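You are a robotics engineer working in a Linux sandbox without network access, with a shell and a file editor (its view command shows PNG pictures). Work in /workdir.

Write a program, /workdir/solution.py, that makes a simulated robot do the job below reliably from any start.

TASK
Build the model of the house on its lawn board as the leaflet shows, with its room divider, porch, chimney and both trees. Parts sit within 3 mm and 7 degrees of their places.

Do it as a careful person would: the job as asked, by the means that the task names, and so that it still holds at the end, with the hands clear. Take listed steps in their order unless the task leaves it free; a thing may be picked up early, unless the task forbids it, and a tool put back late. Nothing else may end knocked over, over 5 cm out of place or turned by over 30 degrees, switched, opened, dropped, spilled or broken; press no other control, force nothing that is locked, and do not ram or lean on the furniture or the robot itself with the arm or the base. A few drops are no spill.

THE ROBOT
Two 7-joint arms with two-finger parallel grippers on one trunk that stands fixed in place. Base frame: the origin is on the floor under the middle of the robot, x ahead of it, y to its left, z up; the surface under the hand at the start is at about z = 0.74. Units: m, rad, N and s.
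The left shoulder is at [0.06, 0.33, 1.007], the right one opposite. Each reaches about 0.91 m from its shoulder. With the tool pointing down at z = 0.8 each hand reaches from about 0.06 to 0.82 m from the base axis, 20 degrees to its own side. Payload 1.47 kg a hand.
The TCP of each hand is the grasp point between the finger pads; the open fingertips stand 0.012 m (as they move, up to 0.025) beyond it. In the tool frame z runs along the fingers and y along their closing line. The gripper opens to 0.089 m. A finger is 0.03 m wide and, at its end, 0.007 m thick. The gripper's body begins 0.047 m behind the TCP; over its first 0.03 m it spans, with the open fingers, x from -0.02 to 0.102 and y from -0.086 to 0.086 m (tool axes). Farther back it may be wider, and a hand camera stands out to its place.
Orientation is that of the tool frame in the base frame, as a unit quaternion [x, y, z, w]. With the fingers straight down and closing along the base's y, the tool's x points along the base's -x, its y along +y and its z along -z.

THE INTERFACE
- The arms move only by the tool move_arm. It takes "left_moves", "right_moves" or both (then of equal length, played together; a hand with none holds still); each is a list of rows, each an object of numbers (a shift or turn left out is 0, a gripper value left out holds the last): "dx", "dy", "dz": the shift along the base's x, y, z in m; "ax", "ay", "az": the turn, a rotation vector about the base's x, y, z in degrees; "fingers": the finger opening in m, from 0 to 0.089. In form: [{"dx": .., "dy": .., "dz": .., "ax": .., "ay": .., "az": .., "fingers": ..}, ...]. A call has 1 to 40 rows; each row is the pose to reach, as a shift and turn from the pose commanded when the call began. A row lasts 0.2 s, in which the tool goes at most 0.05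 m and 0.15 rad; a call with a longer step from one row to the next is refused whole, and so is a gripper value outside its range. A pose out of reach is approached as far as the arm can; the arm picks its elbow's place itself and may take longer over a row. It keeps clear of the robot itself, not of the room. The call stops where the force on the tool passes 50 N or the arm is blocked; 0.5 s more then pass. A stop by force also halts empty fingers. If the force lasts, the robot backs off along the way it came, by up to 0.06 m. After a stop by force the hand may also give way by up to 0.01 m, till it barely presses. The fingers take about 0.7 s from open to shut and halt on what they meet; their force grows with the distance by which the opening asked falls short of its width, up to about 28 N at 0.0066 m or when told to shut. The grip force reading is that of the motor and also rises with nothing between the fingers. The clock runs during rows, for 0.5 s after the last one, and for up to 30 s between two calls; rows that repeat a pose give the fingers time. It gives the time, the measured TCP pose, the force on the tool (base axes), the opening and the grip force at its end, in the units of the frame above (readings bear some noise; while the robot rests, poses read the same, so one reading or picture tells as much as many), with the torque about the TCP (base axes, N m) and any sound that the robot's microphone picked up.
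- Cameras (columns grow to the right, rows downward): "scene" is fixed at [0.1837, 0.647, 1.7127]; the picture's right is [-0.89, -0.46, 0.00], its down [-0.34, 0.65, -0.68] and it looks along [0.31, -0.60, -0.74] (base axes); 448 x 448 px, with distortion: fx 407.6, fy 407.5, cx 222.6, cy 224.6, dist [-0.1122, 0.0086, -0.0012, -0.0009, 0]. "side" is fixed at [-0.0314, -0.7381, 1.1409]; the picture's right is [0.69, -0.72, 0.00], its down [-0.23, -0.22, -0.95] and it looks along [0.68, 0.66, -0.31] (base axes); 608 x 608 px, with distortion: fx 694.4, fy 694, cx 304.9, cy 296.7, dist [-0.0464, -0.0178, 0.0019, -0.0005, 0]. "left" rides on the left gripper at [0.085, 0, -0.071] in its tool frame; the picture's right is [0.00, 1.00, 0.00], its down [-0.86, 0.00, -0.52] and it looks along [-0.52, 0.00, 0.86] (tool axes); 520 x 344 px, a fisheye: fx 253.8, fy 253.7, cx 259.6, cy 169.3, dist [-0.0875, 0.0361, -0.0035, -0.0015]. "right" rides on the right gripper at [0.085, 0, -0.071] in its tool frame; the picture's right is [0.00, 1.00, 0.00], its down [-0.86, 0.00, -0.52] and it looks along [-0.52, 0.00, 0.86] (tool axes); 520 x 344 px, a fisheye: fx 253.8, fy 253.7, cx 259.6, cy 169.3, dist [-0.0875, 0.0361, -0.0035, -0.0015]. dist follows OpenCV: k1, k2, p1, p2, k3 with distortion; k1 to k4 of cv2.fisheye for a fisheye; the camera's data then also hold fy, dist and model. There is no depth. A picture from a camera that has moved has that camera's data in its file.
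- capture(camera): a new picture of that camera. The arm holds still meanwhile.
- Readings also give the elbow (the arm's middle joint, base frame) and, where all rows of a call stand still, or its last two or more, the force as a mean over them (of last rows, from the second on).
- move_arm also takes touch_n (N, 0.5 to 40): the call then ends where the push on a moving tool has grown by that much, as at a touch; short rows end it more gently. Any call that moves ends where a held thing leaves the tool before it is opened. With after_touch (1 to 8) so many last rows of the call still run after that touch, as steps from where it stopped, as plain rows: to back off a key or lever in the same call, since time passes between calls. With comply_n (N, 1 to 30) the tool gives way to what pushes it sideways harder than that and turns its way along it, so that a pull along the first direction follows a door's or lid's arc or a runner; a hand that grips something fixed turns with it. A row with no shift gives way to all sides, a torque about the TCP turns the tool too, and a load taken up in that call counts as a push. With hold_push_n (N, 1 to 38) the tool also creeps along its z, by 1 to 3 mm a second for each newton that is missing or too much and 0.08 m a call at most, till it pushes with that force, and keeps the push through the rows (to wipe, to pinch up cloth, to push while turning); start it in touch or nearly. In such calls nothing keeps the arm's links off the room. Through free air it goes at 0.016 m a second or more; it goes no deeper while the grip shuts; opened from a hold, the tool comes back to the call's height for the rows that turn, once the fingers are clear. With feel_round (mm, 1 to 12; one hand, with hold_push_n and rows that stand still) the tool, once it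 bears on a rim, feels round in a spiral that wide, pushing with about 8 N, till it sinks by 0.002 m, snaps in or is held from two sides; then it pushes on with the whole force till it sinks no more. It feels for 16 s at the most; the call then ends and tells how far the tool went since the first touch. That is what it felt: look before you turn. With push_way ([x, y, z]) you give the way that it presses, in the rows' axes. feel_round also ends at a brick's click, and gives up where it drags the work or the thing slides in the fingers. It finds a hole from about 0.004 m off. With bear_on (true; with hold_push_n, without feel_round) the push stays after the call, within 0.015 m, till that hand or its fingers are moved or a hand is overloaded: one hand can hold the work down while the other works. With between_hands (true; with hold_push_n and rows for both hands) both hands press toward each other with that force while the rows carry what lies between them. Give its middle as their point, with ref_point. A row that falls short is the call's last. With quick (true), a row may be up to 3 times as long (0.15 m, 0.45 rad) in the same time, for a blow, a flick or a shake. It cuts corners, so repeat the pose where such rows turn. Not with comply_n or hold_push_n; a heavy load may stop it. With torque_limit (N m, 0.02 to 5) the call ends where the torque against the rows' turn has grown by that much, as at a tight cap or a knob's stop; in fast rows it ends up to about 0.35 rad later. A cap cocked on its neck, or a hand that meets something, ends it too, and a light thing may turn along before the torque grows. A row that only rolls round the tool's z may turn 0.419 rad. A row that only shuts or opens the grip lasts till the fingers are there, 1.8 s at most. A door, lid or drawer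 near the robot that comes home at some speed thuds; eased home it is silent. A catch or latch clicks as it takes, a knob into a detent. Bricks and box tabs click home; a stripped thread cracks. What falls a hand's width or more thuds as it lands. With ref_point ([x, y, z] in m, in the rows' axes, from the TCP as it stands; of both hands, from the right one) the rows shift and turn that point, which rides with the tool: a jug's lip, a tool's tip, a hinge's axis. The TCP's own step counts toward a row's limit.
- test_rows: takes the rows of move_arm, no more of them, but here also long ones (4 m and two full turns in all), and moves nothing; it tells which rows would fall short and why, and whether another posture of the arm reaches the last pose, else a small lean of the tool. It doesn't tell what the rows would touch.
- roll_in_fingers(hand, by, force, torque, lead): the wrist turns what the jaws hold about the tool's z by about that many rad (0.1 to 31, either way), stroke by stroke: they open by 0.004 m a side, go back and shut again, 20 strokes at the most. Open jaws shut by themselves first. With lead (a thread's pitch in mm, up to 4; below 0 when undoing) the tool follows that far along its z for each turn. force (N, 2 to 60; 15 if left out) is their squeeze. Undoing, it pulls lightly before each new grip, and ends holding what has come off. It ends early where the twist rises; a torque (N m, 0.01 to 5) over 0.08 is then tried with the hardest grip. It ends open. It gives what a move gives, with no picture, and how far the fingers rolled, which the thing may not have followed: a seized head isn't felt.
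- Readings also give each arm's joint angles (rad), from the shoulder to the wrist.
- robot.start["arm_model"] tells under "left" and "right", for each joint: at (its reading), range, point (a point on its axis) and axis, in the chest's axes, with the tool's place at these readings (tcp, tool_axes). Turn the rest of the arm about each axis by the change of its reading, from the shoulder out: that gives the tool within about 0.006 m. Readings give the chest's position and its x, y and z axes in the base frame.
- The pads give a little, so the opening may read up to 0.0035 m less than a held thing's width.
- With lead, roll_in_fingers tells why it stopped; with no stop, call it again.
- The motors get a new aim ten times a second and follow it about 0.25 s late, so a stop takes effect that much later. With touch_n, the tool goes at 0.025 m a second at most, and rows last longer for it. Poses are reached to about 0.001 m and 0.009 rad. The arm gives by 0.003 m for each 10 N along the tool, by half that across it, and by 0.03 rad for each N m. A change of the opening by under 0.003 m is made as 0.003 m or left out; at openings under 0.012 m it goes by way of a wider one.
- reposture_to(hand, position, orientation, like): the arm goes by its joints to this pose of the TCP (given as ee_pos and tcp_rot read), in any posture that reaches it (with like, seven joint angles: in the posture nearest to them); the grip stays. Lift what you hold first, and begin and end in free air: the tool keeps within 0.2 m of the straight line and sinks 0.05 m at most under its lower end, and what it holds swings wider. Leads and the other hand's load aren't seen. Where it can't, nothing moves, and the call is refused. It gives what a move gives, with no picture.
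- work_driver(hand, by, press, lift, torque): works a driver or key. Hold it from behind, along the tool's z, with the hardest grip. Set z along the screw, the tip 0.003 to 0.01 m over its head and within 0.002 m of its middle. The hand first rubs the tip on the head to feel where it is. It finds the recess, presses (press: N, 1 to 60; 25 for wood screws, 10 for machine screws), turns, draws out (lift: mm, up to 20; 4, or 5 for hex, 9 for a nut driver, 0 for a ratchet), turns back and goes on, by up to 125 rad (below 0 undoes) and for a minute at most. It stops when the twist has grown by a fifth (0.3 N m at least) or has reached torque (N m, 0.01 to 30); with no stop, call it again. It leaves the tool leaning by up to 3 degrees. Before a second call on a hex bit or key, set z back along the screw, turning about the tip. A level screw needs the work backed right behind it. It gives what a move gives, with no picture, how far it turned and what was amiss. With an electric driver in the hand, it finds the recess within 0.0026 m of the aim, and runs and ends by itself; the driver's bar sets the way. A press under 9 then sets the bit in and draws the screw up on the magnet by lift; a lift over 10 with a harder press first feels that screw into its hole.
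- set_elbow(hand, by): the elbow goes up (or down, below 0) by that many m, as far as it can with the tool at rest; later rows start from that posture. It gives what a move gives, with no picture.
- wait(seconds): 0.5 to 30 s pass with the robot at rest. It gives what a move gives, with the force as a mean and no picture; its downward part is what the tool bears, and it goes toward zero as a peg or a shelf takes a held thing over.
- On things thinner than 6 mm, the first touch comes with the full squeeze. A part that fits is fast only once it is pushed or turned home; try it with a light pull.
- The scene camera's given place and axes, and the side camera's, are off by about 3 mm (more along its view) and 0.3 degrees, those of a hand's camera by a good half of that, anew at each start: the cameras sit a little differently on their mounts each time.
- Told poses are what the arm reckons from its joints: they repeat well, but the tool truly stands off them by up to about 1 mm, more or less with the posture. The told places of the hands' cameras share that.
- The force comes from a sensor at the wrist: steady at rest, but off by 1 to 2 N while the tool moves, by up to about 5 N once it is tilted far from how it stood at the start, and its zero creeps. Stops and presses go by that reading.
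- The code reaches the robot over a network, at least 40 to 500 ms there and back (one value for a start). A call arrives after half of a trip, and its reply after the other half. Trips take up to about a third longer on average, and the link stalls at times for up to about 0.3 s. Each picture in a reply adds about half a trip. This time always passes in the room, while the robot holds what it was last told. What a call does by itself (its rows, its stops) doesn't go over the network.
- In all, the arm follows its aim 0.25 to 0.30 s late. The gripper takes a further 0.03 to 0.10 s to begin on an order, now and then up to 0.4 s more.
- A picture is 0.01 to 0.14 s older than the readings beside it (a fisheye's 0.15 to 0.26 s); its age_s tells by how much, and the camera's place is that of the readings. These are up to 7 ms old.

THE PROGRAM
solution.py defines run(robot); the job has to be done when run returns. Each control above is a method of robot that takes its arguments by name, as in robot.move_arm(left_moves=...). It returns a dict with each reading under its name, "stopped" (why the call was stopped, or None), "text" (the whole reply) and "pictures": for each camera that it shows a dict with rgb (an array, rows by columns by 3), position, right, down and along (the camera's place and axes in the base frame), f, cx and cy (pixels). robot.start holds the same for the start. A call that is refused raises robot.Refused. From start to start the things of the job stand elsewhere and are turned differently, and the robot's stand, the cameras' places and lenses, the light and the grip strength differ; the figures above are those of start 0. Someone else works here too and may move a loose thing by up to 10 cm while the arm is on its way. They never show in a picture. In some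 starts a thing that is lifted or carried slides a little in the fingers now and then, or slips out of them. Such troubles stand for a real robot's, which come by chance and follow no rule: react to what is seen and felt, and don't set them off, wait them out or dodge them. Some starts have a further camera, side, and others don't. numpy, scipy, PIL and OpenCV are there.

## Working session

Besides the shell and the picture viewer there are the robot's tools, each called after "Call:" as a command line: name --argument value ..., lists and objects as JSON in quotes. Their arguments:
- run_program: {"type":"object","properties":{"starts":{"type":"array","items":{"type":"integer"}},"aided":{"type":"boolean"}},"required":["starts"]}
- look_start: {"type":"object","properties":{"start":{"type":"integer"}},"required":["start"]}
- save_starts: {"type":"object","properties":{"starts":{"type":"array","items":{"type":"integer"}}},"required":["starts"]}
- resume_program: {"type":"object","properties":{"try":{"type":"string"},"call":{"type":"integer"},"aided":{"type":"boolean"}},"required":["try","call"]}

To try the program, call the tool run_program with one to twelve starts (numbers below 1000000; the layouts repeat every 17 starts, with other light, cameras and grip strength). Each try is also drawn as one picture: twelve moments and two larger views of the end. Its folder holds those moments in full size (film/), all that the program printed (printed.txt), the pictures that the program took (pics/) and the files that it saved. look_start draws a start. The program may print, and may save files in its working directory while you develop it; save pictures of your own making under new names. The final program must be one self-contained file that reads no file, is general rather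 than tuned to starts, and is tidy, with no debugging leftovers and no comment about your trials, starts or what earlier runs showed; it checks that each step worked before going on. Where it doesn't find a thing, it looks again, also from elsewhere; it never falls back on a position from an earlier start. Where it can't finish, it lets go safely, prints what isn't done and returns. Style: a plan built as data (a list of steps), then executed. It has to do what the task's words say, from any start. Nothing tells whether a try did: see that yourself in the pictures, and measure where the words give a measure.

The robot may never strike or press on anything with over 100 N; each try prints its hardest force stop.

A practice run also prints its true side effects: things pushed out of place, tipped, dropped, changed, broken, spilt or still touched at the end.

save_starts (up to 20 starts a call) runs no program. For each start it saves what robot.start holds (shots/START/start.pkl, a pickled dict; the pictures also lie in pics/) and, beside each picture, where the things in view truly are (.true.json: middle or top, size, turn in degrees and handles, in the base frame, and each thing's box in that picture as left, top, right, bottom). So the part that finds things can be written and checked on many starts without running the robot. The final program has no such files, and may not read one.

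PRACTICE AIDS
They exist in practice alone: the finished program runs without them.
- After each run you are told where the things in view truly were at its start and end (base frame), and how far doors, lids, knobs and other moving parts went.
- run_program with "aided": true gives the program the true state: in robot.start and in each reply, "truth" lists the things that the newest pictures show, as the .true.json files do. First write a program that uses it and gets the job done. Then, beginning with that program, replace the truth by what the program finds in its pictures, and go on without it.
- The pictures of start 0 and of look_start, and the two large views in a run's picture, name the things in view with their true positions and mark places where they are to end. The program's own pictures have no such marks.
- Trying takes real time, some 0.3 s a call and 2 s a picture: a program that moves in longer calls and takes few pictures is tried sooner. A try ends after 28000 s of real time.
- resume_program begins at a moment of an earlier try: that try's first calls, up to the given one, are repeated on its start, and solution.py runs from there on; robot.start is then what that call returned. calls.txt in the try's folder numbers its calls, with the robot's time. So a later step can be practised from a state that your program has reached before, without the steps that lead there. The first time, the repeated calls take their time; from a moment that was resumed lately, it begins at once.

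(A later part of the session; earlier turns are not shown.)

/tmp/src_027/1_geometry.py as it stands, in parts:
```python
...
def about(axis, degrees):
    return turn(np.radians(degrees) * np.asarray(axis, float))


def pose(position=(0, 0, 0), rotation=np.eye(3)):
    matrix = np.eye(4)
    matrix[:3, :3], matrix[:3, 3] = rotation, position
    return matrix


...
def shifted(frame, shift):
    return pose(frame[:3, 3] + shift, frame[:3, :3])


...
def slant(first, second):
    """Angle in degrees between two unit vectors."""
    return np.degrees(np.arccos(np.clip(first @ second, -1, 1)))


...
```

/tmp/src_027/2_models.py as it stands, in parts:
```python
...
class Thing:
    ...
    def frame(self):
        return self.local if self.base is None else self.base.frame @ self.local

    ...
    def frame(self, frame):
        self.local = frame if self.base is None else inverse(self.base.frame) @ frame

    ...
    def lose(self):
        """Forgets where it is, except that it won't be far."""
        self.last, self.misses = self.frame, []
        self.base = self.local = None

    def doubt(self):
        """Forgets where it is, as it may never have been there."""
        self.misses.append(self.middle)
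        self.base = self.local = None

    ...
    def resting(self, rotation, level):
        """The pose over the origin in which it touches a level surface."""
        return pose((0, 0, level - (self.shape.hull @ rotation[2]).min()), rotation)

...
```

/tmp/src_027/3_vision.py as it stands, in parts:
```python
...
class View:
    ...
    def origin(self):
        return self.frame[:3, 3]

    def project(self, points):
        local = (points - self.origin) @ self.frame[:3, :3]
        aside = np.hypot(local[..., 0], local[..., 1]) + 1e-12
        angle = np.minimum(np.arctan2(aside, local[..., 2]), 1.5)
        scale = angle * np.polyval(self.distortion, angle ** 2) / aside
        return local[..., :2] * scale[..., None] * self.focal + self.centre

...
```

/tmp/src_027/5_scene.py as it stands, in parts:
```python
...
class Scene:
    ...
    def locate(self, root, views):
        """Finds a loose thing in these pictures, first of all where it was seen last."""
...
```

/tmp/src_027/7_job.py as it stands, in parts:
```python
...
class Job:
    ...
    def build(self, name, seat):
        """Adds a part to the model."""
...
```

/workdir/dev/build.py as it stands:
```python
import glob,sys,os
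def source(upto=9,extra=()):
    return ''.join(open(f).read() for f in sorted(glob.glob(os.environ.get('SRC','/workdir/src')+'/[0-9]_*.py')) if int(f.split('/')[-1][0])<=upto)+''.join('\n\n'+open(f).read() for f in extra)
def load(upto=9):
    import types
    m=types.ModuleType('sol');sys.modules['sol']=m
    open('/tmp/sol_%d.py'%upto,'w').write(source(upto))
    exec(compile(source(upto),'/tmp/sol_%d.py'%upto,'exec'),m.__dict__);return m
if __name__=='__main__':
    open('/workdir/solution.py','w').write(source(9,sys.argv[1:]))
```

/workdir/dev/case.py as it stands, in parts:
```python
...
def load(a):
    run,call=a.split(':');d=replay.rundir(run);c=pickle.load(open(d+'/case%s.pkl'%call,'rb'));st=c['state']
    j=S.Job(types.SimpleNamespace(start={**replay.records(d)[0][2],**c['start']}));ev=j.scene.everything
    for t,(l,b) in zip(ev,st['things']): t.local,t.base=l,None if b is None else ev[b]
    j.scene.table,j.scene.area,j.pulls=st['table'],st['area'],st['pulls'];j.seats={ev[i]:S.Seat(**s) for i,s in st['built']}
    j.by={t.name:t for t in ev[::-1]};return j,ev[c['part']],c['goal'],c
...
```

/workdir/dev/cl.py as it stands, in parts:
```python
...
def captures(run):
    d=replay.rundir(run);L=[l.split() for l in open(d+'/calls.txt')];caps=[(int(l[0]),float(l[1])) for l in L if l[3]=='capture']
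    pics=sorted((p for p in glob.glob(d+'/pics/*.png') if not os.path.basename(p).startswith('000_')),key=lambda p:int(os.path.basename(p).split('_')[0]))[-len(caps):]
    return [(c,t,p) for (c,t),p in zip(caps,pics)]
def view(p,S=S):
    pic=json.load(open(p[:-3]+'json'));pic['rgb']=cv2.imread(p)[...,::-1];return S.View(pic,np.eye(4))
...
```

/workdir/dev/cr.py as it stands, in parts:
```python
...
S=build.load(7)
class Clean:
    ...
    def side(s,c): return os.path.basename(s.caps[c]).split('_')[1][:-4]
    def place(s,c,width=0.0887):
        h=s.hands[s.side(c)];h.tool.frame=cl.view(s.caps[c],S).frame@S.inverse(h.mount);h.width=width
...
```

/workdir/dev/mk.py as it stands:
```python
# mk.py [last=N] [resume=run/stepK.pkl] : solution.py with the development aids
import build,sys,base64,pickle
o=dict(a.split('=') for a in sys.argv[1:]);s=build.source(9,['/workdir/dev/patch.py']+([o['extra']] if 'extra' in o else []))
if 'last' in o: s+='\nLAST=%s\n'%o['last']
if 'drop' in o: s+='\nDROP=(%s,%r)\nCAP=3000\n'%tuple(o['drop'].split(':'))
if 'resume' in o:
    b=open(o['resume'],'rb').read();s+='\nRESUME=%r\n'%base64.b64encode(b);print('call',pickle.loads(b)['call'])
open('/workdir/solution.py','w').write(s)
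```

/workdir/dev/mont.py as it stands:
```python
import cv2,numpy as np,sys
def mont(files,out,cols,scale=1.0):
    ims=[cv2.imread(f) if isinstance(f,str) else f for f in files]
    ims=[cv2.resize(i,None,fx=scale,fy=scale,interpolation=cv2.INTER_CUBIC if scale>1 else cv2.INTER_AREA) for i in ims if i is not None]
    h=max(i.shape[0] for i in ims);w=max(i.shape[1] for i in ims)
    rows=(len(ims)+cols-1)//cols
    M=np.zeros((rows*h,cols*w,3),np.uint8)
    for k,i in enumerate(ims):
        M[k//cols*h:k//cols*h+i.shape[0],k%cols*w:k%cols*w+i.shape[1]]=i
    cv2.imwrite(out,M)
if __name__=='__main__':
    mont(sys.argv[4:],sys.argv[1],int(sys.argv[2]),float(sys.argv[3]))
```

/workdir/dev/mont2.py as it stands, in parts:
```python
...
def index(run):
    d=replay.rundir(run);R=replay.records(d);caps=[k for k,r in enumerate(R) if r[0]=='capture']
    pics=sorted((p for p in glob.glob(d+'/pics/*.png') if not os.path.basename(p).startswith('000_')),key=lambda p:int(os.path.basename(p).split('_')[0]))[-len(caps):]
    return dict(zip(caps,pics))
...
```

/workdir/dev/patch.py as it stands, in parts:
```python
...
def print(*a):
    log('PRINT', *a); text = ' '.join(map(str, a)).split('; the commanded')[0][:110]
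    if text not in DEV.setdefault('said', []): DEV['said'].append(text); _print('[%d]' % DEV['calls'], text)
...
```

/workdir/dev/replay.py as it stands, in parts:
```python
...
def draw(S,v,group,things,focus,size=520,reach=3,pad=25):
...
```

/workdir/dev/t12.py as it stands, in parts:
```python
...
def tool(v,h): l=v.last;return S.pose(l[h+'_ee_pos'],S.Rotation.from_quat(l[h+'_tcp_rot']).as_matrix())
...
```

Call:
run_program --starts '[150,151,152,153,154,155,156,157,158,159,160,161]' --aided false

```text
start 150: the program ran to its end; ended at 1160 s after 632 calls; force stops 0; side effects: none; picture: runs/027_start150/film.png
truly, at the start (base frame, m): room divider middle [0.593, 0.361, 0.784], turned -91.0 degrees; doorway wall middle [0.637, 0.36, 0.788], turned -91.0 degrees; window wall middle [0.681, 0.359, 0.788], turned -91.0 degrees; gable wall middle [0.725, 0.359, 0.806], turned -91.0 degrees; gable wall middle [0.769, 0.358, 0.806], turned -91.0 degrees; model door middle [0.561, -0.157, 0.777], turned -84.0 degrees; porch column middle [0.567, -0.213, 0.782], turned -84.0 degrees; porch column middle [0.572, -0.269, 0.782], turned -84.0 degrees; model fir middle [0.555, -0.351, 0.755], turned -86.0 degrees; model maple middle [0.622, -0.208, 0.782], turned -84.0 degrees; model chimney middle [0.628, -0.263, 0.818], turned -84.0 degrees; porch canopy middle [0.552, 0.033, 0.745], turned -49.0 degrees; model roof middle [0.779, -0.299, 0.771], turned -101.0 degrees
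truly, at the end (base frame, m): room divider middle [0.748, 0.087, 0.786], turned -180.0 degrees; doorway wall middle [0.698, 0.051, 0.79], turned -90.0 degrees; window wall middle [0.8, 0.052, 0.79], turned -90.0 degrees; gable wall middle [0.749, -0.029, 0.808], turned -180.0 degrees; gable wall middle [0.748, 0.133, 0.808], turned -180.0 degrees; model door middle [0.698, 0.052, 0.779], turned -90.0 degrees; porch column middle [0.67, 0.08, 0.784], turned -90.0 degrees; porch column middle [0.671, 0.024, 0.784], turned -45.0 degrees; model fir middle [0.668, 0.174, 0.795], turned 100.0 degrees; model maple middle [0.67, -0.071, 0.784], turned -65.0 degrees; model chimney middle [0.777, 0.002, 0.82], turned -90.0 degrees; porch canopy middle [0.671, 0.051, 0.813], turned -90.0 degrees; model roof middle [0.749, 0.052, 0.847], turned -90.0 degrees
maple: it has moved
The house is built.

start 151: the program ran to its end; ended at 2223 s after 934 calls; force stops 0; side effects: none; picture: runs/027_start151/film.png
truly, at the start (base frame, m): room divider middle [0.602, 0.258, 0.784], turned -69.0 degrees; doorway wall middle [0.643, 0.274, 0.788], turned -69.0 degrees; window wall middle [0.684, 0.29, 0.788], turned -69.0 degrees; gable wall middle [0.725, 0.305, 0.806], turned -69.0 degrees; gable wall middle [0.767, 0.321, 0.806], turned -69.0 degrees; model door middle [0.599, -0.267, 0.777], turned -95.0 degrees; porch column middle [0.594, -0.323, 0.782], turned -95.0 degrees; porch column middle [0.589, -0.379, 0.782], turned -95.0 degrees; model fir middle [0.57, 0.044, 0.755], turned -15.0 degrees; model maple middle [0.535, -0.077, 0.772], turned -176.0 degrees; model chimney middle [0.644, -0.384, 0.818], turned -95.0 degrees; porch canopy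 middle [0.569, -0.069, 0.745], turned -78.0 degrees; model roof middle [0.763, -0.301, 0.771], turned -91.0 degrees; small parts holder middle [0.622, -0.325, 0.749], turned -95.0 degrees; lawn board middle [0.73, 0.0, 0.75], turned -90.0 degrees; wall holder middle [0.684, 0.29, 0.749], turned -69.0 degrees
truly, at the end (base frame, m): room divider middle [0.681, 0.032, 0.786], turned -1.0 degrees; doorway wall middle [0.629, -0.002, 0.79], turned -91.0 degrees; window wall middle [0.731, -0.004, 0.79], turned -91.0 degrees; gable wall middle [0.679, -0.084, 0.808], turned -1.0 degrees; gable wall middle [0.682, 0.078, 0.808], turned -1.0 degrees; model door middle [0.63, -0.002, 0.779], turned -91.0 degrees; porch column middle [0.621, 0.057, 0.765], turned -1.0 degrees; porch column middle [0.589, -0.382, 0.782], turned -95.0 degrees; model fir middle [0.612, 0.449, 0.755], turned 58.0 degrees; model maple middle [0.652, -0.275, 0.782], turned 166.0 degrees; model chimney middle [0.645, -0.386, 0.818], turned -94.0 degrees; porch canopy middle [0.6, -0.491, 0.745], turned -120.0 degrees; model roof middle [0.763, -0.301, 0.771], turned -91.0 degrees
column: stopped in row 2 (right hand): the held thing left the tool
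column: the column is not where it was
column: it has moved
column: the fingers closed on 0.0 mm
column: the fingers closed on 0.0 mm
column: the column is not where it was
column: there was no way to take it from where it lay
column: there was no way to take it from where it lay
column: there was no way to take it from where it lay
column: there was no way to take it from where it lay
column: there was no way to take it from where it lay
column: it has moved
column: the fingers closed on 0.0 mm
column: there was no way to take it from where it lay
column: it is not where it was
column: there was no way to take it from where it lay
Stopped: the column could not be done.
Not done: build column, build column, inspect, build canopy, build roof, build chimney, push_back board, build maple, build fir, inspect

start 152: the program ran to its end; ended at 904 s after 536 calls; force stops 0; side effects: none; picture: runs/027_start152/film.png
truly, at the start (base frame, m): room divider middle [0.456, 0.285, 0.784], turned -80.0 degrees; doorway wall middle [0.5, 0.292, 0.788], turned -80.0 degrees; window wall middle [0.543, 0.3, 0.788], turned -80.0 degrees; gable wall middle [0.586, 0.308, 0.806], turned -80.0 degrees; gable wall middle [0.63, 0.315, 0.806], turned -80.0 degrees; model door middle [0.382, -0.206, 0.777], turned -80.0 degrees; porch column middle [0.392, -0.262, 0.782], turned -80.0 degrees; porch column middle [0.401, -0.317, 0.782], turned -80.0 degrees; model fir middle [0.394, -0.381, 0.755], turned 117.0 degrees; model maple middle [0.391, -0.132, 0.772], turned 103.0 degrees; model chimney middle [0.456, -0.307, 0.818], turned -80.0 degrees; porch canopy middle [0.358, 0.039, 0.745], turned -127.0 degrees; model roof middle [0.585, -0.367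, 0.771], turned -102.0 degrees; lawn board middle [0.53, 0.0, 0.75], turned -90.0 degrees; small parts holder middle [0.419, -0.257, 0.749], turned -80.0 degrees; wall holder middle [0.543, 0.3, 0.749], turned -80.0 degrees
truly, at the end (base frame, m): room divider middle [0.555, 0.035, 0.786], turned -180.0 degrees; doorway wall middle [0.504, 0.0, 0.79], turned -90.0 degrees; window wall middle [0.606, -0.001, 0.79], turned -90.0 degrees; gable wall middle [0.555, -0.081, 0.808], turned 180.0 degrees; gable wall middle [0.555, 0.081, 0.808], turned 180.0 degrees; model door middle [0.504, 0.0, 0.779], turned -90.0 degrees; porch column middle [0.476, 0.027, 0.784], turned -90.0 degrees; porch column middle [0.476, -0.029, 0.784], turned -46.0 degrees; model fir middle [0.475, 0.121, 0.795], turned 80.0 degrees; model maple middle [0.475, -0.123, 0.784], turned 98.0 degrees; model chimney middle [0.583, -0.05, 0.82], turned -90.0 degrees; porch canopy middle [0.477, -0.001, 0.813], turned -90.0 degrees; model roof middle [0.555, 0.0, 0.847], turned -90.0 degrees; small parts holder middle [0.419, -0.257, 0.749], turned -80.0 degrees; wall holder middle [0.543, 0.3, 0.749], turned -80.0 degrees
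The house is built.

start 153: the program ran to its end; ended at 1088 s after 666 calls; force stops 0; side effects: none; picture: runs/027_start153/film.png
truly, at the start (base frame, m): room divider middle [0.603, 0.297, 0.784], turned -92.0 degrees; doorway wall middle [0.647, 0.295, 0.788], turned -92.0 degrees; window wall middle [0.691, 0.293, 0.788], turned -92.0 degrees; gable wall middle [0.735, 0.291, 0.806], turned -92.0 degrees; gable wall middle [0.779, 0.29, 0.806], turned -92.0 degrees; model door middle [0.482, -0.214, 0.777], turned -90.0 degrees; porch column middle [0.482, -0.27, 0.782], turned -90.0 degrees; porch column middle [0.482, -0.326, 0.782], turned -90.0 degrees; model fir middle [0.441, -0.135, 0.755], turned -34.0 degrees; model maple middle [0.464, -0.421, 0.772], turned 47.0 degrees; model chimney middle [0.538, -0.326, 0.818], turned -90.0 degrees; porch canopy middle [0.476, 0.026, 0.745], turned -96.0 degrees; model roof middle [0.682, -0.339, 0.771], turned 111.0 degrees; small parts holder middle [0.51, -0.27, 0.749], turned -90.0 degrees; lawn board middle [0.63, 0.0, 0.75], turned -90.0 degrees
truly, at the end (base frame, m): room divider middle [0.656, 0.035, 0.786], turned -180.0 degrees; doorway wall middle [0.605, 0.0, 0.79], turned -90.0 degrees; window wall middle [0.707, 0.0, 0.79], turned -90.0 degrees; gable wall middle [0.656, -0.081, 0.808], turned -180.0 degrees; gable wall middle [0.656, 0.081, 0.808], turned -180.0 degrees; model door middle [0.604, 0.0, 0.779], turned -90.0 degrees; porch column middle [0.577, 0.028, 0.784], turned -90.0 degrees; porch column middle [0.577, -0.028, 0.784], turned -46.0 degrees; model fir middle [0.575, 0.122, 0.795], turned 84.0 degrees; model maple middle [0.576, -0.122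, 0.784], turned 85.0 degrees; model chimney middle [0.683, -0.05, 0.82], turned -90.0 degrees; porch canopy middle [0.577, 0.0, 0.813], turned 90.0 degrees; model roof middle [0.656, 0.001, 0.847], turned -90.0 degrees; small parts holder middle [0.51, -0.27, 0.749], turned -90.0 degrees
canopy: it does not go home
The house is built.

start 154: the program ran to its end; ended at 1225 s after 636 calls; force stops 0; side effects: none; picture: runs/027_start154/film.png
truly, at the start (base frame, m): room divider middle [0.631, 0.398, 0.784], turned -73.0 degrees; doorway wall middle [0.673, 0.411, 0.788], turned -73.0 degrees; window wall middle [0.715, 0.424, 0.788], turned -73.0 degrees; gable wall middle [0.757, 0.437, 0.806], turned -73.0 degrees; gable wall middle [0.799, 0.45, 0.806], turned -73.0 degrees; model door middle [0.529, -0.135, 0.777], turned -98.0 degrees; porch column middle [0.522, -0.191, 0.782], turned -98.0 degrees; porch column middle [0.514, -0.246, 0.782], turned -98.0 degrees; model fir middle [0.508, 0.151, 0.765], turned -34.0 degrees; model maple middle [0.614, -0.138, 0.772], turned -164.0 degrees; model chimney middle [0.57, -0.254, 0.818], turned -98.0 degrees; porch canopy middle [0.519, 0.153, 0.745], turned -103.0 degrees; model roof middle [0.751, -0.282, 0.771], turned 0.0 degrees; small parts holder middle [0.55, -0.195, 0.749], turned -98.0 degrees; lawn board middle [0.68, 0.1, 0.75], turned -90.0 degrees
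truly, at the end (base frame, m): room divider middle [0.688, 0.136, 0.786], turned 180.0 degrees; doorway wall middle [0.636, 0.102, 0.79], turned -90.0 degrees; window wall middle [0.739, 0.101, 0.79], turned -90.0 degrees; gable wall middle [0.688, 0.02, 0.808], turned 180.0 degrees; gable wall middle [0.688, 0.183, 0.808], turned 0.0 degrees; model door middle [0.637, 0.102, 0.779], turned -90.0 degrees; porch column middle [0.609, 0.13, 0.784], turned -91.0 degrees; porch column middle [0.609, 0.073, 0.784], turned -60.0 degrees; model fir middle [0.608, 0.224, 0.795], turned 56.0 degrees; model maple middle [0.608, -0.021, 0.784], turned -148.0 degrees; model chimney middle [0.715, 0.052, 0.82], turned 0.0 degrees; porch canopy middle [0.609, 0.102, 0.813], turned -91.0 degrees; model roof middle [0.688, 0.102, 0.847], turned -90.0 degrees
The house is built.

start 155: the program ran to its end; ended at 1116 s after 630 calls; force stops 0; side effects: none; picture: runs/027_start155/film.png
truly, at the start (base frame, m): room divider middle [0.629, 0.394, 0.784], turned -120.0 degrees; doorway wall middle [0.667, 0.372, 0.788], turned -120.0 degrees; window wall middle [0.705, 0.35, 0.788], turned -120.0 degrees; gable wall middle [0.743, 0.328, 0.806], turned -120.0 degrees; gable wall middle [0.781, 0.306, 0.806], turned -120.0 degrees; model door middle [0.544, -0.145, 0.777], turned -89.0 degrees; porch column middle [0.544, -0.201, 0.782], turned -89.0 degrees; porch column middle [0.545, -0.257, 0.782], turned -89.0 degrees; model fir middle [0.521, -0.03, 0.765], turned 173.0 degrees; model maple middle [0.515, -0.39, 0.772], turned 32.0 degrees; model chimney middle [0.601, -0.257, 0.818], turned -89.0 degrees; porch canopy middle [0.52, -0.038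, 0.745], turned -116.0 degrees; model roof middle [0.739, -0.332, 0.771], turned -100.0 degrees; small parts holder middle [0.572, -0.201, 0.749], turned -89.0 degrees; lawn board middle [0.68, 0.05, 0.75], turned -90.0 degrees; wall holder middle [0.705, 0.35, 0.749], turned -120.0 degrees
truly, at the end (base frame, m): room divider middle [0.691, 0.086, 0.786], turned -180.0 degrees; doorway wall middle [0.64, 0.05, 0.79], turned -90.0 degrees; window wall middle [0.742, 0.051, 0.79], turned -90.0 degrees; gable wall middle [0.691, -0.03, 0.808], turned -180.0 degrees; gable wall middle [0.69, 0.132, 0.808], turned -180.0 degrees; model door middle [0.64, 0.051, 0.779], turned -90.0 degrees; porch column middle [0.612, 0.079, 0.784], turned -90.0 degrees; porch column middle [0.612, 0.023, 0.784], turned -59.0 degrees; model fir middle [0.61, 0.172, 0.795], turned 95.0 degrees; model maple middle [0.611, -0.072, 0.784], turned 58.0 degrees; model chimney middle [0.719, 0.001, 0.82], turned -89.0 degrees; porch canopy middle [0.612, 0.05, 0.813], turned -90.0 degrees; model roof middle [0.691, 0.051, 0.847], turned -90.0 degrees
window wall: stopped in row 8 (left hand): the held thing left the tool
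The house is built.

start 156: the program ran to its end; ended at 978 s after 582 calls; force stops 0; side effects: none; picture: runs/027_start156/film.png
truly, at the start (base frame, m): room divider middle [0.659, 0.25, 0.784], turned -86.0 degrees; doorway wall middle [0.703, 0.253, 0.788], turned -86.0 degrees; window wall middle [0.747, 0.256, 0.788], turned -86.0 degrees; gable wall middle [0.791, 0.259, 0.806], turned -86.0 degrees; gable wall middle [0.835, 0.261, 0.806], turned -86.0 degrees; model door middle [0.476, -0.264, 0.777], turned -95.0 degrees; porch column middle [0.471, -0.32, 0.782], turned -95.0 degrees; porch column middle [0.466, -0.376, 0.782], turned -95.0 degrees; model fir middle [0.464, 0.025, 0.755], turned 6.0 degrees; model maple middle [0.48, -0.081, 0.782], turned -83.0 degrees; model chimney middle [0.522, -0.381, 0.818], turned -95.0 degrees; porch canopy middle [0.47, -0.107, 0.745], turned -97.0 degrees; model roof middle [0.657, -0.404, 0.771], turned -97.0 degrees; small parts holder middle [0.499, -0.322, 0.749], turned -95.0 degrees; lawn board middle [0.63, -0.05, 0.75], turned -90.0 degrees
truly, at the end (base frame, m): room divider middle [0.655, -0.015, 0.786], turned 180.0 degrees; doorway wall middle [0.604, -0.05, 0.79], turned -90.0 degrees; window wall middle [0.706, -0.05, 0.79], turned -90.0 degrees; gable wall middle [0.655, -0.131, 0.808], turned 180.0 degrees; gable wall middle [0.655, 0.031, 0.808], turned 0.0 degrees; model door middle [0.604, -0.05, 0.779], turned -90.0 degrees; porch column middle [0.576, -0.022, 0.784], turned -90.0 degrees; porch column middle [0.576, -0.078, 0.784], turned -45.0 degrees; model fir middle [0.575, 0.072, 0.795], turned 67.0 degrees; model maple middle [0.575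, -0.172, 0.784], turned -104.0 degrees; model chimney middle [0.683, -0.1, 0.82], turned -90.0 degrees; porch canopy middle [0.577, -0.05, 0.813], turned -89.0 degrees; model roof middle [0.655, -0.049, 0.847], turned -90.0 degrees; small parts holder middle [0.499, -0.322, 0.749], turned -95.0 degrees
The house is built.

start 157: the program ran to its end; ended at 1528 s after 833 calls; force stops 0; side effects: none; picture: runs/027_start157/film.png
truly, at the start (base frame, m): room divider middle [0.688, 0.281, 0.784], turned -86.0 degrees; doorway wall middle [0.732, 0.284, 0.788], turned -86.0 degrees; window wall middle [0.776, 0.287, 0.788], turned -86.0 degrees; gable wall middle [0.82, 0.29, 0.806], turned -86.0 degrees; gable wall middle [0.864, 0.293, 0.806], turned -86.0 degrees; model door middle [0.532, -0.214, 0.777], turned -90.0 degrees; porch column middle [0.532, -0.27, 0.782], turned -90.0 degrees; porch column middle [0.532, -0.326, 0.782], turned -90.0 degrees; model fir middle [0.556, 0.039, 0.755], turned 8.0 degrees; model maple middle [0.468, -0.327, 0.772], turned 37.0 degrees; model chimney middle [0.588, -0.326, 0.818], turned -90.0 degrees; porch canopy middle [0.517, 0.139, 0.745], turned 68.0 degrees; model roof middle [0.73, -0.299, 0.771], turned -93.0 degrees; small parts holder middle [0.56, -0.27, 0.749], turned -90.0 degrees
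truly, at the end (base frame, m): room divider middle [0.7, 0.033, 0.786], turned 179.0 degrees; doorway wall middle [0.648, -0.001, 0.79], turned -91.0 degrees; window wall middle [0.75, -0.003, 0.79], turned -91.0 degrees; gable wall middle [0.698, -0.083, 0.808], turned 179.0 degrees; gable wall middle [0.7, 0.079, 0.808], turned -1.0 degrees; model door middle [0.648, -0.001, 0.779], turned -91.0 degrees; porch column middle [0.621, 0.027, 0.784], turned -91.0 degrees; porch column middle [0.62, -0.029, 0.784], turned -46.0 degrees; model fir middle [0.621, 0.121, 0.795], turned 57.0 degrees; model maple middle [0.618, -0.123, 0.784], turned 58.0 degrees; model chimney middle [0.726, -0.052, 0.82], turned -91.0 degrees; porch canopy middle [0.621, -0.001, 0.813], turned -91.0 degrees; model roof middle [0.699, -0.001, 0.847], turned -91.0 degrees; small parts holder middle [0.56, -0.27, 0.749], turned -90.0 degrees
pull on the board: the canopy did not stay where it was laid
canopy: it has moved
canopy: it is not where it was
canopy: it has moved
canopy: it has moved
canopy: it has moved
The house is built.

start 158: the program ran to its end; ended at 1131 s after 577 calls; force stops 0; side effects: none; picture: runs/027_start158/film.png
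truly, at the start (base frame, m): room divider middle [0.694, 0.403, 0.784], turned -124.0 degrees; doorway wall middle [0.731, 0.378, 0.788], turned -124.0 degrees; window wall middle [0.767, 0.354, 0.788], turned -124.0 degrees; gable wall middle [0.804, 0.329, 0.806], turned -124.0 degrees; gable wall middle [0.84, 0.304, 0.806], turned -124.0 degrees; model door middle [0.524, -0.155, 0.777], turned -91.0 degrees; porch column middle [0.522, -0.211, 0.782], turned -91.0 degrees; porch column middle [0.521, -0.267, 0.782], turned -91.0 degrees; model fir middle [0.553, -0.375, 0.755], turned -23.0 degrees; model maple middle [0.53, 0.061, 0.772], turned 138.0 degrees; model chimney middle [0.577, -0.268, 0.818], turned -91.0 degrees; porch canopy middle [0.522, -0.064, 0.745], turned 111.0 degrees; model roof middle [0.728, -0.295, 0.771], turned -116.0 degrees; small parts holder middle [0.55, -0.211, 0.749], turned -91.0 degrees
truly, at the end (base frame, m): room divider middle [0.689, 0.085, 0.786], turned -180.0 degrees; doorway wall middle [0.638, 0.05, 0.79], turned -90.0 degrees; window wall middle [0.74, 0.05, 0.79], turned 90.0 degrees; gable wall middle [0.689, -0.031, 0.808], turned -180.0 degrees; gable wall middle [0.689, 0.131, 0.808], turned -180.0 degrees; model door middle [0.638, 0.051, 0.779], turned -90.0 degrees; porch column middle [0.61, 0.079, 0.784], turned -90.0 degrees; porch column middle [0.61, 0.023, 0.784], turned -60.0 degrees; model fir middle [0.609, 0.173, 0.795], turned 83.0 degrees; model maple middle [0.609, -0.072, 0.784], turned 118.0 degrees; model chimney middle [0.717, 0.001, 0.82], turned -90.0 degrees; porch canopy middle [0.611, 0.051, 0.813], turned 90.0 degrees; model roof middle [0.689, 0.051, 0.847], turned -90.0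 degrees
The house is built.

start 159: the program ran to its end; ended at 946 s after 515 calls; force stops 0; side effects: none; picture: runs/027_start159/film.png
truly, at the start (base frame, m): room divider middle [0.485, 0.236, 0.784], turned -91.0 degrees; doorway wall middle [0.529, 0.235, 0.788], turned -91.0 degrees; window wall middle [0.573, 0.234, 0.788], turned -91.0 degrees; gable wall middle [0.617, 0.233, 0.806], turned -91.0 degrees; gable wall middle [0.661, 0.232, 0.806], turned -91.0 degrees; model door middle [0.454, -0.278, 0.777], turned -91.0 degrees; porch column middle [0.453, -0.334, 0.782], turned -91.0 degrees; porch column middle [0.451, -0.39, 0.782], turned -91.0 degrees; model fir middle [0.428, -0.043, 0.755], turned -114.0 degrees; model maple middle [0.548, -0.488, 0.772], turned -69.0 degrees; model chimney middle [0.507, -0.392, 0.818], turned -91.0 degrees; porch canopy middle [0.472, 0.035, 0.745], turned 23.0 degrees; model roof middle [0.676, -0.331, 0.771], turned -166.0 degrees; small parts holder middle [0.481, -0.335, 0.749], turned -91.0 degrees; wall holder middle [0.573, 0.234, 0.749], turned -91.0 degrees; lawn board middle [0.63, -0.05, 0.75], turned -90.0 degrees
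truly, at the end (base frame, m): room divider middle [0.656, -0.015, 0.786], turned -180.0 degrees; doorway wall middle [0.604, -0.05, 0.79], turned -90.0 degrees; window wall middle [0.706, -0.05, 0.79], turned -90.0 degrees; gable wall middle [0.655, -0.131, 0.808], turned -180.0 degrees; gable wall middle [0.655, 0.031, 0.808], turned 180.0 degrees; model door middle [0.604, -0.05, 0.779], turned -90.0 degrees; porch column middle [0.576, -0.022, 0.784], turned -90.0 degrees; porch column middle [0.576, -0.078, 0.784], turned -45.0 degrees; model fir middle [0.575, 0.072, 0.795], turned -6.0 degrees; model maple middle [0.575, -0.172, 0.784], turned -29.0 degrees; model chimney middle [0.683, -0.1, 0.82], turned -90.0 degrees; porch canopy middle [0.577, -0.05, 0.813], turned 90.0 degrees; model roof middle [0.655, -0.05, 0.847], turned -90.0 degrees; small parts holder middle [0.481, -0.335, 0.749], turned -91.0 degrees
The house is built.

start 160: the program ran to its end; ended at 904 s after 520 calls; force stops 0; side effects: none; picture: runs/027_start160/film.png
truly, at the start (base frame, m): room divider middle [0.582, 0.362, 0.784], turned -104.0 degrees; doorway wall middle [0.624, 0.351, 0.788], turned -104.0 degrees; window wall middle [0.667, 0.34, 0.788], turned -104.0 degrees; gable wall middle [0.709, 0.329, 0.806], turned -104.0 degrees; gable wall middle [0.752, 0.318, 0.806], turned -104.0 degrees; model door middle [0.481, -0.174, 0.777], turned -91.0 degrees; porch column middle [0.48, -0.23, 0.782], turned -91.0 degrees; porch column middle [0.479, -0.286, 0.782], turned -91.0 degrees; model fir middle [0.474, -0.351, 0.758], turned -169.0 degrees; model maple middle [0.781, -0.104, 0.772], turned -101.0 degrees; model chimney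 middle [0.535, -0.287, 0.818], turned -91.0 degrees; porch canopy middle [0.472, 0.071, 0.745], turned 103.0 degrees; model roof middle [0.676, -0.307, 0.771], turned -70.0 degrees; small parts holder middle [0.508, -0.231, 0.749], turned -91.0 degrees; wall holder middle [0.667, 0.34, 0.749], turned -104.0 degrees; lawn board middle [0.63, 0.05, 0.75], turned -90.0 degrees
truly, at the end (base frame, m): room divider middle [0.656, 0.085, 0.786], turned -180.0 degrees; doorway wall middle [0.605, 0.05, 0.79], turned -90.0 degrees; window wall middle [0.707, 0.05, 0.79], turned -90.0 degrees; gable wall middle [0.655, -0.031, 0.808], turned 180.0 degrees; gable wall middle [0.656, 0.131, 0.808], turned 180.0 degrees; model door middle [0.605, 0.05, 0.779], turned -90.0 degrees; porch column middle [0.577, 0.077, 0.784], turned -91.0 degrees; porch column middle [0.577, 0.021, 0.784], turned -59.0 degrees; model fir middle [0.575, 0.172, 0.795], turned 62.0 degrees; model maple middle [0.576, -0.073, 0.784], turned -79.0 degrees; model chimney middle [0.683, -0.001, 0.82], turned -90.0 degrees; porch canopy middle [0.577, 0.049, 0.813], turned -90.0 degrees; model roof middle [0.655, 0.049, 0.847], turned -90.0 degrees; small parts holder middle [0.508, -0.231, 0.749], turned -91.0 degrees
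The house is built.

start 161: the program ran to its end; ended at 933 s after 564 calls; force stops 0; side effects: none; picture: runs/027_start161/film.png
truly, at the start (base frame, m): room divider middle [0.503, 0.373, 0.784], turned -97.0 degrees; doorway wall middle [0.547, 0.368, 0.788], turned -97.0 degrees; window wall middle [0.59, 0.363, 0.788], turned -97.0 degrees; gable wall middle [0.634, 0.358, 0.806], turned -97.0 degrees; gable wall middle [0.678, 0.353, 0.806], turned -97.0 degrees; model door middle [0.422, -0.154, 0.777], turned -87.0 degrees; porch column middle [0.425, -0.21, 0.782], turned -87.0 degrees; porch column middle [0.428, -0.265, 0.782], turned -87.0 degrees; model fir middle [0.384, 0.068, 0.755], turned 165.0 degrees; model maple middle [0.481, -0.207, 0.782], turned -87.0 degrees; model chimney middle [0.484, -0.263, 0.818], turned -87.0 degrees; porch canopy middle [0.428, -0.05, 0.745], turned -98.0 degrees; model roof middle [0.621, -0.23, 0.771], turned -85.0 degrees; small parts holder middle [0.453, -0.208, 0.749], turned -87.0 degrees; lawn board middle [0.58, 0.05, 0.75], turned -90.0 degrees; wall holder middle [0.59, 0.363, 0.749], turned -97.0 degrees
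truly, at the end (base frame, m): room divider middle [0.605, 0.085, 0.786], turned 180.0 degrees; doorway wall middle [0.554, 0.05, 0.79], turned -90.0 degrees; window wall middle [0.656, 0.05, 0.79], turned -90.0 degrees; gable wall middle [0.605, -0.031, 0.808], turned 180.0 degrees; gable wall middle [0.606, 0.131, 0.808], turned 180.0 degrees; model door middle [0.554, 0.05, 0.779], turned -90.0 degrees; porch column middle [0.526, 0.078, 0.784], turned -90.0 degrees; porch column middle [0.527, 0.022, 0.784], turned -61.0 degrees; model fir middle [0.525, 0.172, 0.795], turned 94.0 degrees; model maple middle [0.525, -0.072, 0.784], turned -75.0 degrees; model chimney middle [0.633, 0.0, 0.82], turned -90.0 degrees; porch canopy middle [0.527, 0.049, 0.813], turned -90.0 degrees; model roof middle [0.605, 0.05, 0.847], turned -90.0 degrees; wall holder middle [0.59, 0.363, 0.749], turned -97.0 degrees; small parts holder middle [0.453, -0.208, 0.749], turned -87.0 degrees
canopy: stopped in row 5 (right hand): the held thing left the tool
The house is built.
```

```bash
cd /workdir/dev; export OMP_NUM_THREADS=1 OPENBLAS_NUM_THREADS=1; python3 - <<'EOF'
import cl,numpy as np,os
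caps=cl.captures('27.151');print(len(caps),caps[-1][:2])
for c,t,p in caps:
    if t>560:
        v=cl.view(p)
        if v.origin[2]<1.075: print(c,int(t),os.path.basename(p).split('_')[1][0],*(v.origin*1e3).astype(int),end=' | ')
EOF
D=0.27 python3 cl.py 27.151 600 2300 0.61 0.04 0.77 0.06
```

```text
291 (931, 2189.4)
317 563 l 701 77 1040 | 318 564 r 540 -239 1002 | 324 573 l 704 79 1019 | 325 573 r 540 -239 1002 | 329 583 l 702 78 952 | 330 584 r 540 -239 1002 | 336 594 l 702 78 948 | 337 595 r 540 -239 1002 | 339 599 l 702 78 953 | 340 600 r 540 -239 1002 | 346 612 l 703 77 940 | 347 612 r 540 -239 1002 | 350 618 l 688 78 982 | 351 619 r 540 -239 1002 | 356 629 r 677 -331 1069 | 358 632 r 678 -330 923 | 367 648 r 683 23 941 | 368 648 l 485 343 1002 | 400 717 l 541 312 1002 | 404 723 r 542 -320 1003 | 409 764 l 498 1 908 | 414 776 l 539 314 1002 | 418 782 r 539 -318 1002 | 422 821 l 511 59 1069 | 424 828 l 539 313 1002 | 428 833 r 540 -319 1002 | 432 869 l 511 60 1069 | 434 873 l 510 59 898 | 483 982 l 539 313 1002 | 487 989 r 540 -321 1002 | 490 1003 r 669 34 1069 | 492 1006 r 668 33 903 | 544 1122 l 539 313 1002 | 548 1128 r 540 -320 1002 | 552 1165 r 588 56 931 | 558 1176 l 539 314 1002 | 562 1182 r 539 -318 1002 | 566 1220 r 544 146 895 | 594 1282 l 541 311 1002 | 598 1289 r 540 -322 1002 | 602 1327 r 546 147 893 | 633 1397 l 541 313 1002 | 637 1404 r 541 -322 1002 | 641 1443 r 543 148 892 | 672 1511 l 542 313 1002 | 676 1519 r 541 -321 1002 | 680 1557 r 545 148 897 | 710 1627 l 542 312 1002 | 714 1632 r 541 -319 1000 | 758 1754 l 539 313 1002 | 762 1761 r 539 -322 1002 | 766 1776 l 676 -12 1069 | 768 1779 l 538 314 1002 | 772 1785 r 538 -320 1002 | 775 1798 r 677 -18 1069 | 777 1802 r 676 -17 903 | 829 1915 l 540 313 1002 | 833 1922 r 539 -321 1002 | 877 2058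 l 539 314 1002 | 881 2065 r 539 -321 1002 | 885 2084 l 505 -17 1069 | 927 2182 l 539 313 1002 | 931 2189 r 539 -320 1002 | 12
```

View /workdir/view/a.png

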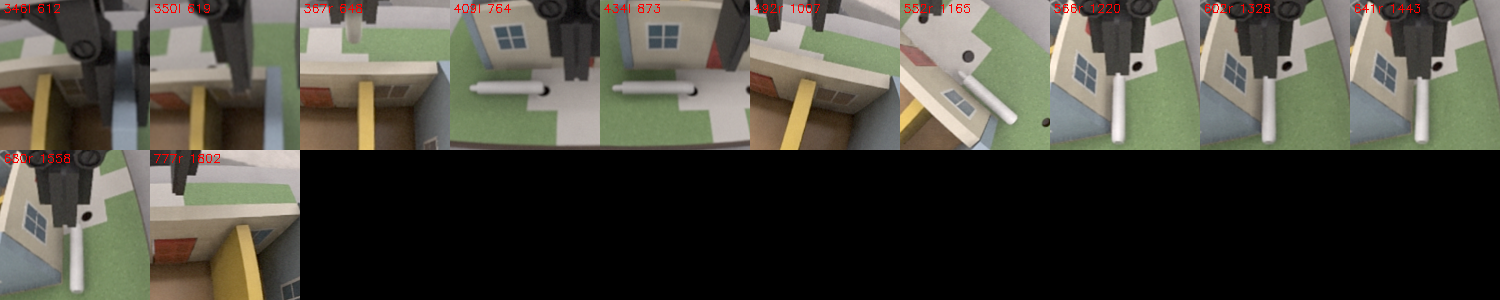

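```bash
cd /workdir/dev; cat > x.py <<'EOF'
from cr import *
from mont import mont
import itertools
np.set_printoptions(precision=3,suppress=True)
c=Clean('27.151');sc=c.sc;j=c.job;b=j.board;by={t.name:t for t in sc.everything}
part,seat=c.seat(7)
b.local=S.pose((0.655,-0.003,0.76),S.about(S.Z,-91));c.place(400);c.place(404)
print(sc.locate(b,[c.view(400),c.view(404)]),b.middle)
def survey(lo,hi):
    ks=[k for k in sorted(c.caps) if lo<=k<=hi];out=[]
    for k in ks:
        for h in j.hands:
            if h.side!=c.side(k): h.tool.frame=j.resting(h)
        out.append(c.view(k))
    return out
vs=survey(370,398);print([v.call for v in vs])
for n in ('rack','holder','fir','canopy','roof','maple'):
    if n in('fir','canopy','maple'): by[n].local=None
    print(n,sc.locate(by[n],vs),by[n].local is not None and by[n].middle)
c.job.scene=sc
ev=sc.everything
pickle.dump(dict(things=[(t.local, ev.index(t.base) if t.base in ev else None) for t in ev], table=sc.table, area=sc.area, bounds=sc.bounds, pulls={},built=[(ev.index(p), s.__dict__) for p, s in j.seats.items()], hands=[(h.mount, h.correction, h.grey) for h in j.hands]),open('/tmp/st151.pkl','wb'))
part.lose();ims=[]
def show(tag,vs):
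    ws=[];w=sc.weigh
    def weigh(root,views):
        r=w(root,views)
        if root is part and r[0]>0: ws.append('%d/%.2f%s t%.0f'%(*r,(root.middle*1e3).astype(int),S.slant(root.frame[:3,2],S.Z)))
        return r
    sc.weigh=weigh;ok=sc.locate(part,vs);del sc.weigh
    print(tag,ok,part.local is not None and (part.middle,part.frame[:3,2]),sorted(set(ws),key=lambda s:-int(s.split('/')[0]))[:5],flush=True)
    if part.local is not None:
        v=min(vs,key=lambda v:np.linalg.norm(part.middle-v.origin)*(1+np.linalg.norm(v.project(part.middle)-v.centre)/200));ims.append(replay.draw(S,v,[part],sc.known,part,300,pad=22))
show('survey',vs)
show('409',[c.view(409,0)]);show('422',[c.view(422)]);show('432',[c.view(432)]);show('434',[c.view(434,.021)])
part.doubt();show('s2',survey(440,481));show('490',[c.view(490)]);show('492',[c.view(492,.021)])
part.doubt();show('s3',survey(496,542));show('552',[c.view(552,0)]);show('566',[c.view(566,0)])
mont(ims,'/workdir/view/a.png',5)
EOF
export OMP_NUM_THREADS=1 OPENBLAS_NUM_THREADS=1; time python3 x.py; sed -n '405,440p' ../runs/027_start151/calls.txt | tr '\n' ';'
```

```text
True [ 0.656 -0.003  0.752]
[381, 383, 385, 387, 391, 393, 395, 397]
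rack True [0.686 0.289 0.748]
holder True [ 0.623 -0.331  0.749]
fir True [0.613 0.448 0.754]
canopy True [ 0.601 -0.495  0.745]
roof True [ 0.765 -0.304  0.771]
maple True [ 0.654 -0.277  0.782]
survey True (array([0.604, 0.058, 0.767]), array([ 0.026,  1.   , -0.003])) ['93/0.92[604  57 766] t90', '86/0.90[603  55 766] t90', '84/0.89[603  55 766] t90', '21/0.78[588   0 766] t90', '15/0.75[584  -8 766] t90']
409 True (array([0.604, 0.058, 0.767]), array([ 0.03 ,  1.   , -0.003])) ['58/0.97[603  57 766] t90', '17/0.75[603  56 766] t90', '10/0.66[603  63 766] t90']
422 True (array([0.603, 0.057, 0.767]), array([ 0.075,  0.997, -0.003])) ['15/0.86[603  56 766] t90', '13/0.80[602  56 766] t90', '5/0.64[602  56 766] t90']
432 True (array([0.603, 0.057, 0.767]), array([ 0.087,  0.996, -0.003])) ['17/0.84[602  57 766] t90', '6/0.69[603  57 766] t90']
434 True (array([0.604, 0.058, 0.767]), array([ 0.035,  0.999, -0.003])) ['78/0.99[603  57 766] t90', '21/0.78[603  57 766] t90', '12/0.69[603  60 766] t90']
s2 True (array([ 0.579, -0.016,  0.767]), array([-0.833,  0.554, -0.001])) ['30/0.70[579 -15 766] t90', '29/0.69[584 -15 766] t90', '28/0.80[588  -6 766] t90', '26/0.66[583   6 766] t90', '26/0.76[588  -6 766] t90']
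490 True (array([ 0.578, -0.013,  0.767]), array([-0.82 ,  0.572, -0.001])) ['8/0.88[583 -16 766] t90', '7/0.85[577 -12 766] t90', '2/0.58[569  -8 766] t90']
492 True (array([ 0.582, -0.013,  0.767]), array([-0.81 ,  0.586, -0.001])) ['1/0.52[582 -12 766] t90']
s3 True (array([ 0.585, -0.011,  0.767]), array([ 0.921, -0.389,  0.001])) ['12/0.72[585 -11 766] t90', '10/0.67[584   9 766] t90', '10/0.63[580 -15 766] t90', '9/0.65[584   9 766] t90', '9/0.63[584 -16 766] t90']
552 True (array([ 0.584, -0.013,  0.767]), array([ 0.928, -0.372,  0.   ])) ['12/0.88[614  48 766] t90', '11/0.82[614  61 766] t90', '11/0.87[614  40 766] t90', '10/0.81[614  67 766] t90', '3/0.75[ 882 -124  744] t90']
566 True (array([ 0.583, -0.014,  0.767]), array([ 0.941, -0.339,  0.   ])) ['3/0.88[582 -13 766] t90', '2/0.83[582 -12 766] t90', '0/0.50[583 -17 766] t90']
405 754.3 s move_arm;406 756.3 s reposture_to;407 761.2 s reposture_to;408 764.0 s move_arm;409 764.2 s capture;410 767.3 s move_arm;411 768.9 s move_arm;412 770.6 s move_arm;413 776.5 s reposture_to;414 776.7 s capture;415 778.0 s move_arm;416 780.2 s reposture_to;417 782.4 s reposture_to;418 782.6 s capture;419 813.9 s move_arm;420 816.6 s reposture_to;421 821.6 s reposture_to;422 821.8 s capture;423 828.0 s reposture_to;424 828.2 s capture;425 829.4 s move_arm;426 831.7 s reposture_to;427 833.7 s reposture_to;428 833.9 s capture;429 861.8 s move_arm;430 864.5 s reposture_to;431 869.6 s reposture_to;432 869.8 s capture;433 873.0 s move_arm;434 873.2 s capture;435 873.8 s test_rows;436 874.9 s move_arm;437 877.5 s move_arm;438 879.6 s move_arm;439 881.0 s move_arm;440 882.5 s move_arm;
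real	2m24.633s
user	2m13.159s
sys	0m6.558s
```

View /workdir/view/a.png

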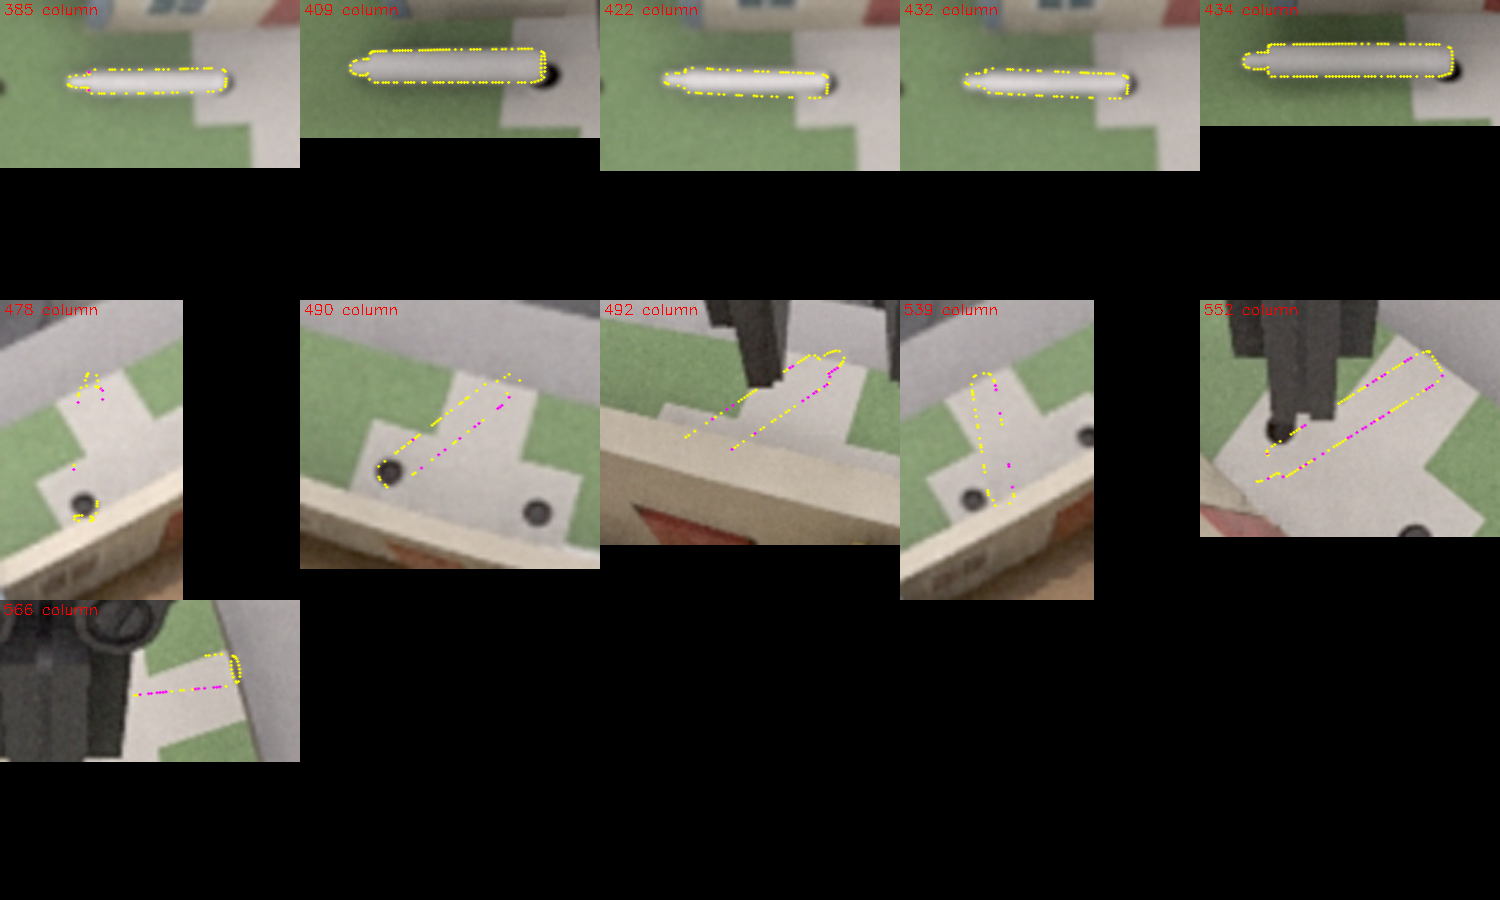

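```bash
cd /workdir/dev; cat > ck151.py <<'EOF'
import pickle,sys,numpy as np,build
S=build.load(2)
st=pickle.load(open('/tmp/st151.pkl','rb'));i,_=st['built'].pop()
st['things'][i]=(None,None)
st['pulls']={'board':(S.shifted(st['things'][0][0],np.array([.075,0,0])),np.array([-.08,0,0]))}
s0=pickle.load(open('/workdir/shots/0/start.pkl','rb'))
start={'arm_model': s0['arm_model'], 'pictures': {h: {**s0['pictures'][h], 'rgb': np.zeros((2, 2, 3))} for h in S.HANDS}}
pickle.dump(dict(state=st,step=10,call=int(sys.argv[1]),start=start),open('/tmp/ck151.pkl','wb'))
EOF
python3 ck151.py 562; cat > ex.py <<'EOF'
CAP=450
EOF
python3 mk.py resume=/tmp/ck151.pkl last=10 extra=ex.py
```

```text
call 562
```

Call:
resume_program --try "027_start151" --call 562 --aided true

```text
start 151: the program ran to its end; ended at 1184 s after 1 calls; force stops 0; side effects: none; picture: runs/028_start151/film.png
truly, at the start (base frame, m): room divider middle [0.602, 0.258, 0.784], turned -69.0 degrees; doorway wall middle [0.643, 0.274, 0.788], turned -69.0 degrees; window wall middle [0.684, 0.29, 0.788], turned -69.0 degrees; gable wall middle [0.725, 0.305, 0.806], turned -69.0 degrees; gable wall middle [0.767, 0.321, 0.806], turned -69.0 degrees; model door middle [0.599, -0.267, 0.777], turned -95.0 degrees; porch column middle [0.594, -0.323, 0.782], turned -95.0 degrees; porch column middle [0.589, -0.379, 0.782], turned -95.0 degrees; model fir middle [0.57, 0.044, 0.755], turned -15.0 degrees; model maple middle [0.535, -0.077, 0.772], turned -176.0 degrees; model chimney middle [0.644, -0.384, 0.818], turned -95.0 degrees; porch canopy middle [0.569, -0.069, 0.745], turned -78.0 degrees; model roof middle [0.763, -0.301, 0.771], turned -91.0 degrees; small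 parts holder middle [0.622, -0.325, 0.749], turned -95.0 degrees; lawn board middle [0.73, 0.0, 0.75], turned -90.0 degrees; wall holder middle [0.684, 0.29, 0.749], turned -69.0 degrees
truly, at the end (base frame, m): room divider middle [0.681, 0.032, 0.786], turned -1.0 degrees; doorway wall middle [0.629, -0.002, 0.79], turned -91.0 degrees; window wall middle [0.731, -0.004, 0.79], turned -91.0 degrees; gable wall middle [0.679, -0.084, 0.808], turned -1.0 degrees; gable wall middle [0.682, 0.078, 0.808], turned -1.0 degrees; model door middle [0.63, -0.002, 0.779], turned -91.0 degrees; porch column middle [0.613, 0.049, 0.792], turned -173.0 degrees; porch column middle [0.589, -0.382, 0.782], turned -95.0 degrees; model fir middle [0.612, 0.449, 0.755], turned 58.0 degrees; model maple middle [0.652, -0.275, 0.782], turned 166.0 degrees; model chimney middle [0.645, -0.386, 0.818], turned -94.0 degrees; porch canopy middle [0.6, -0.491, 0.745], turned -120.0 degrees; model roof middle [0.763, -0.301, 0.771], turned -91.0 degrees; small parts holder middle [0.621, -0.328, 0.749], turned -94.0 degrees; lawn board middle [0.655, -0.002, 0.75], turned -91.0 degrees; leaflet middle [0.993, -0.174, 0.873], turned -105.0 degrees
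[564] dev time cap
```

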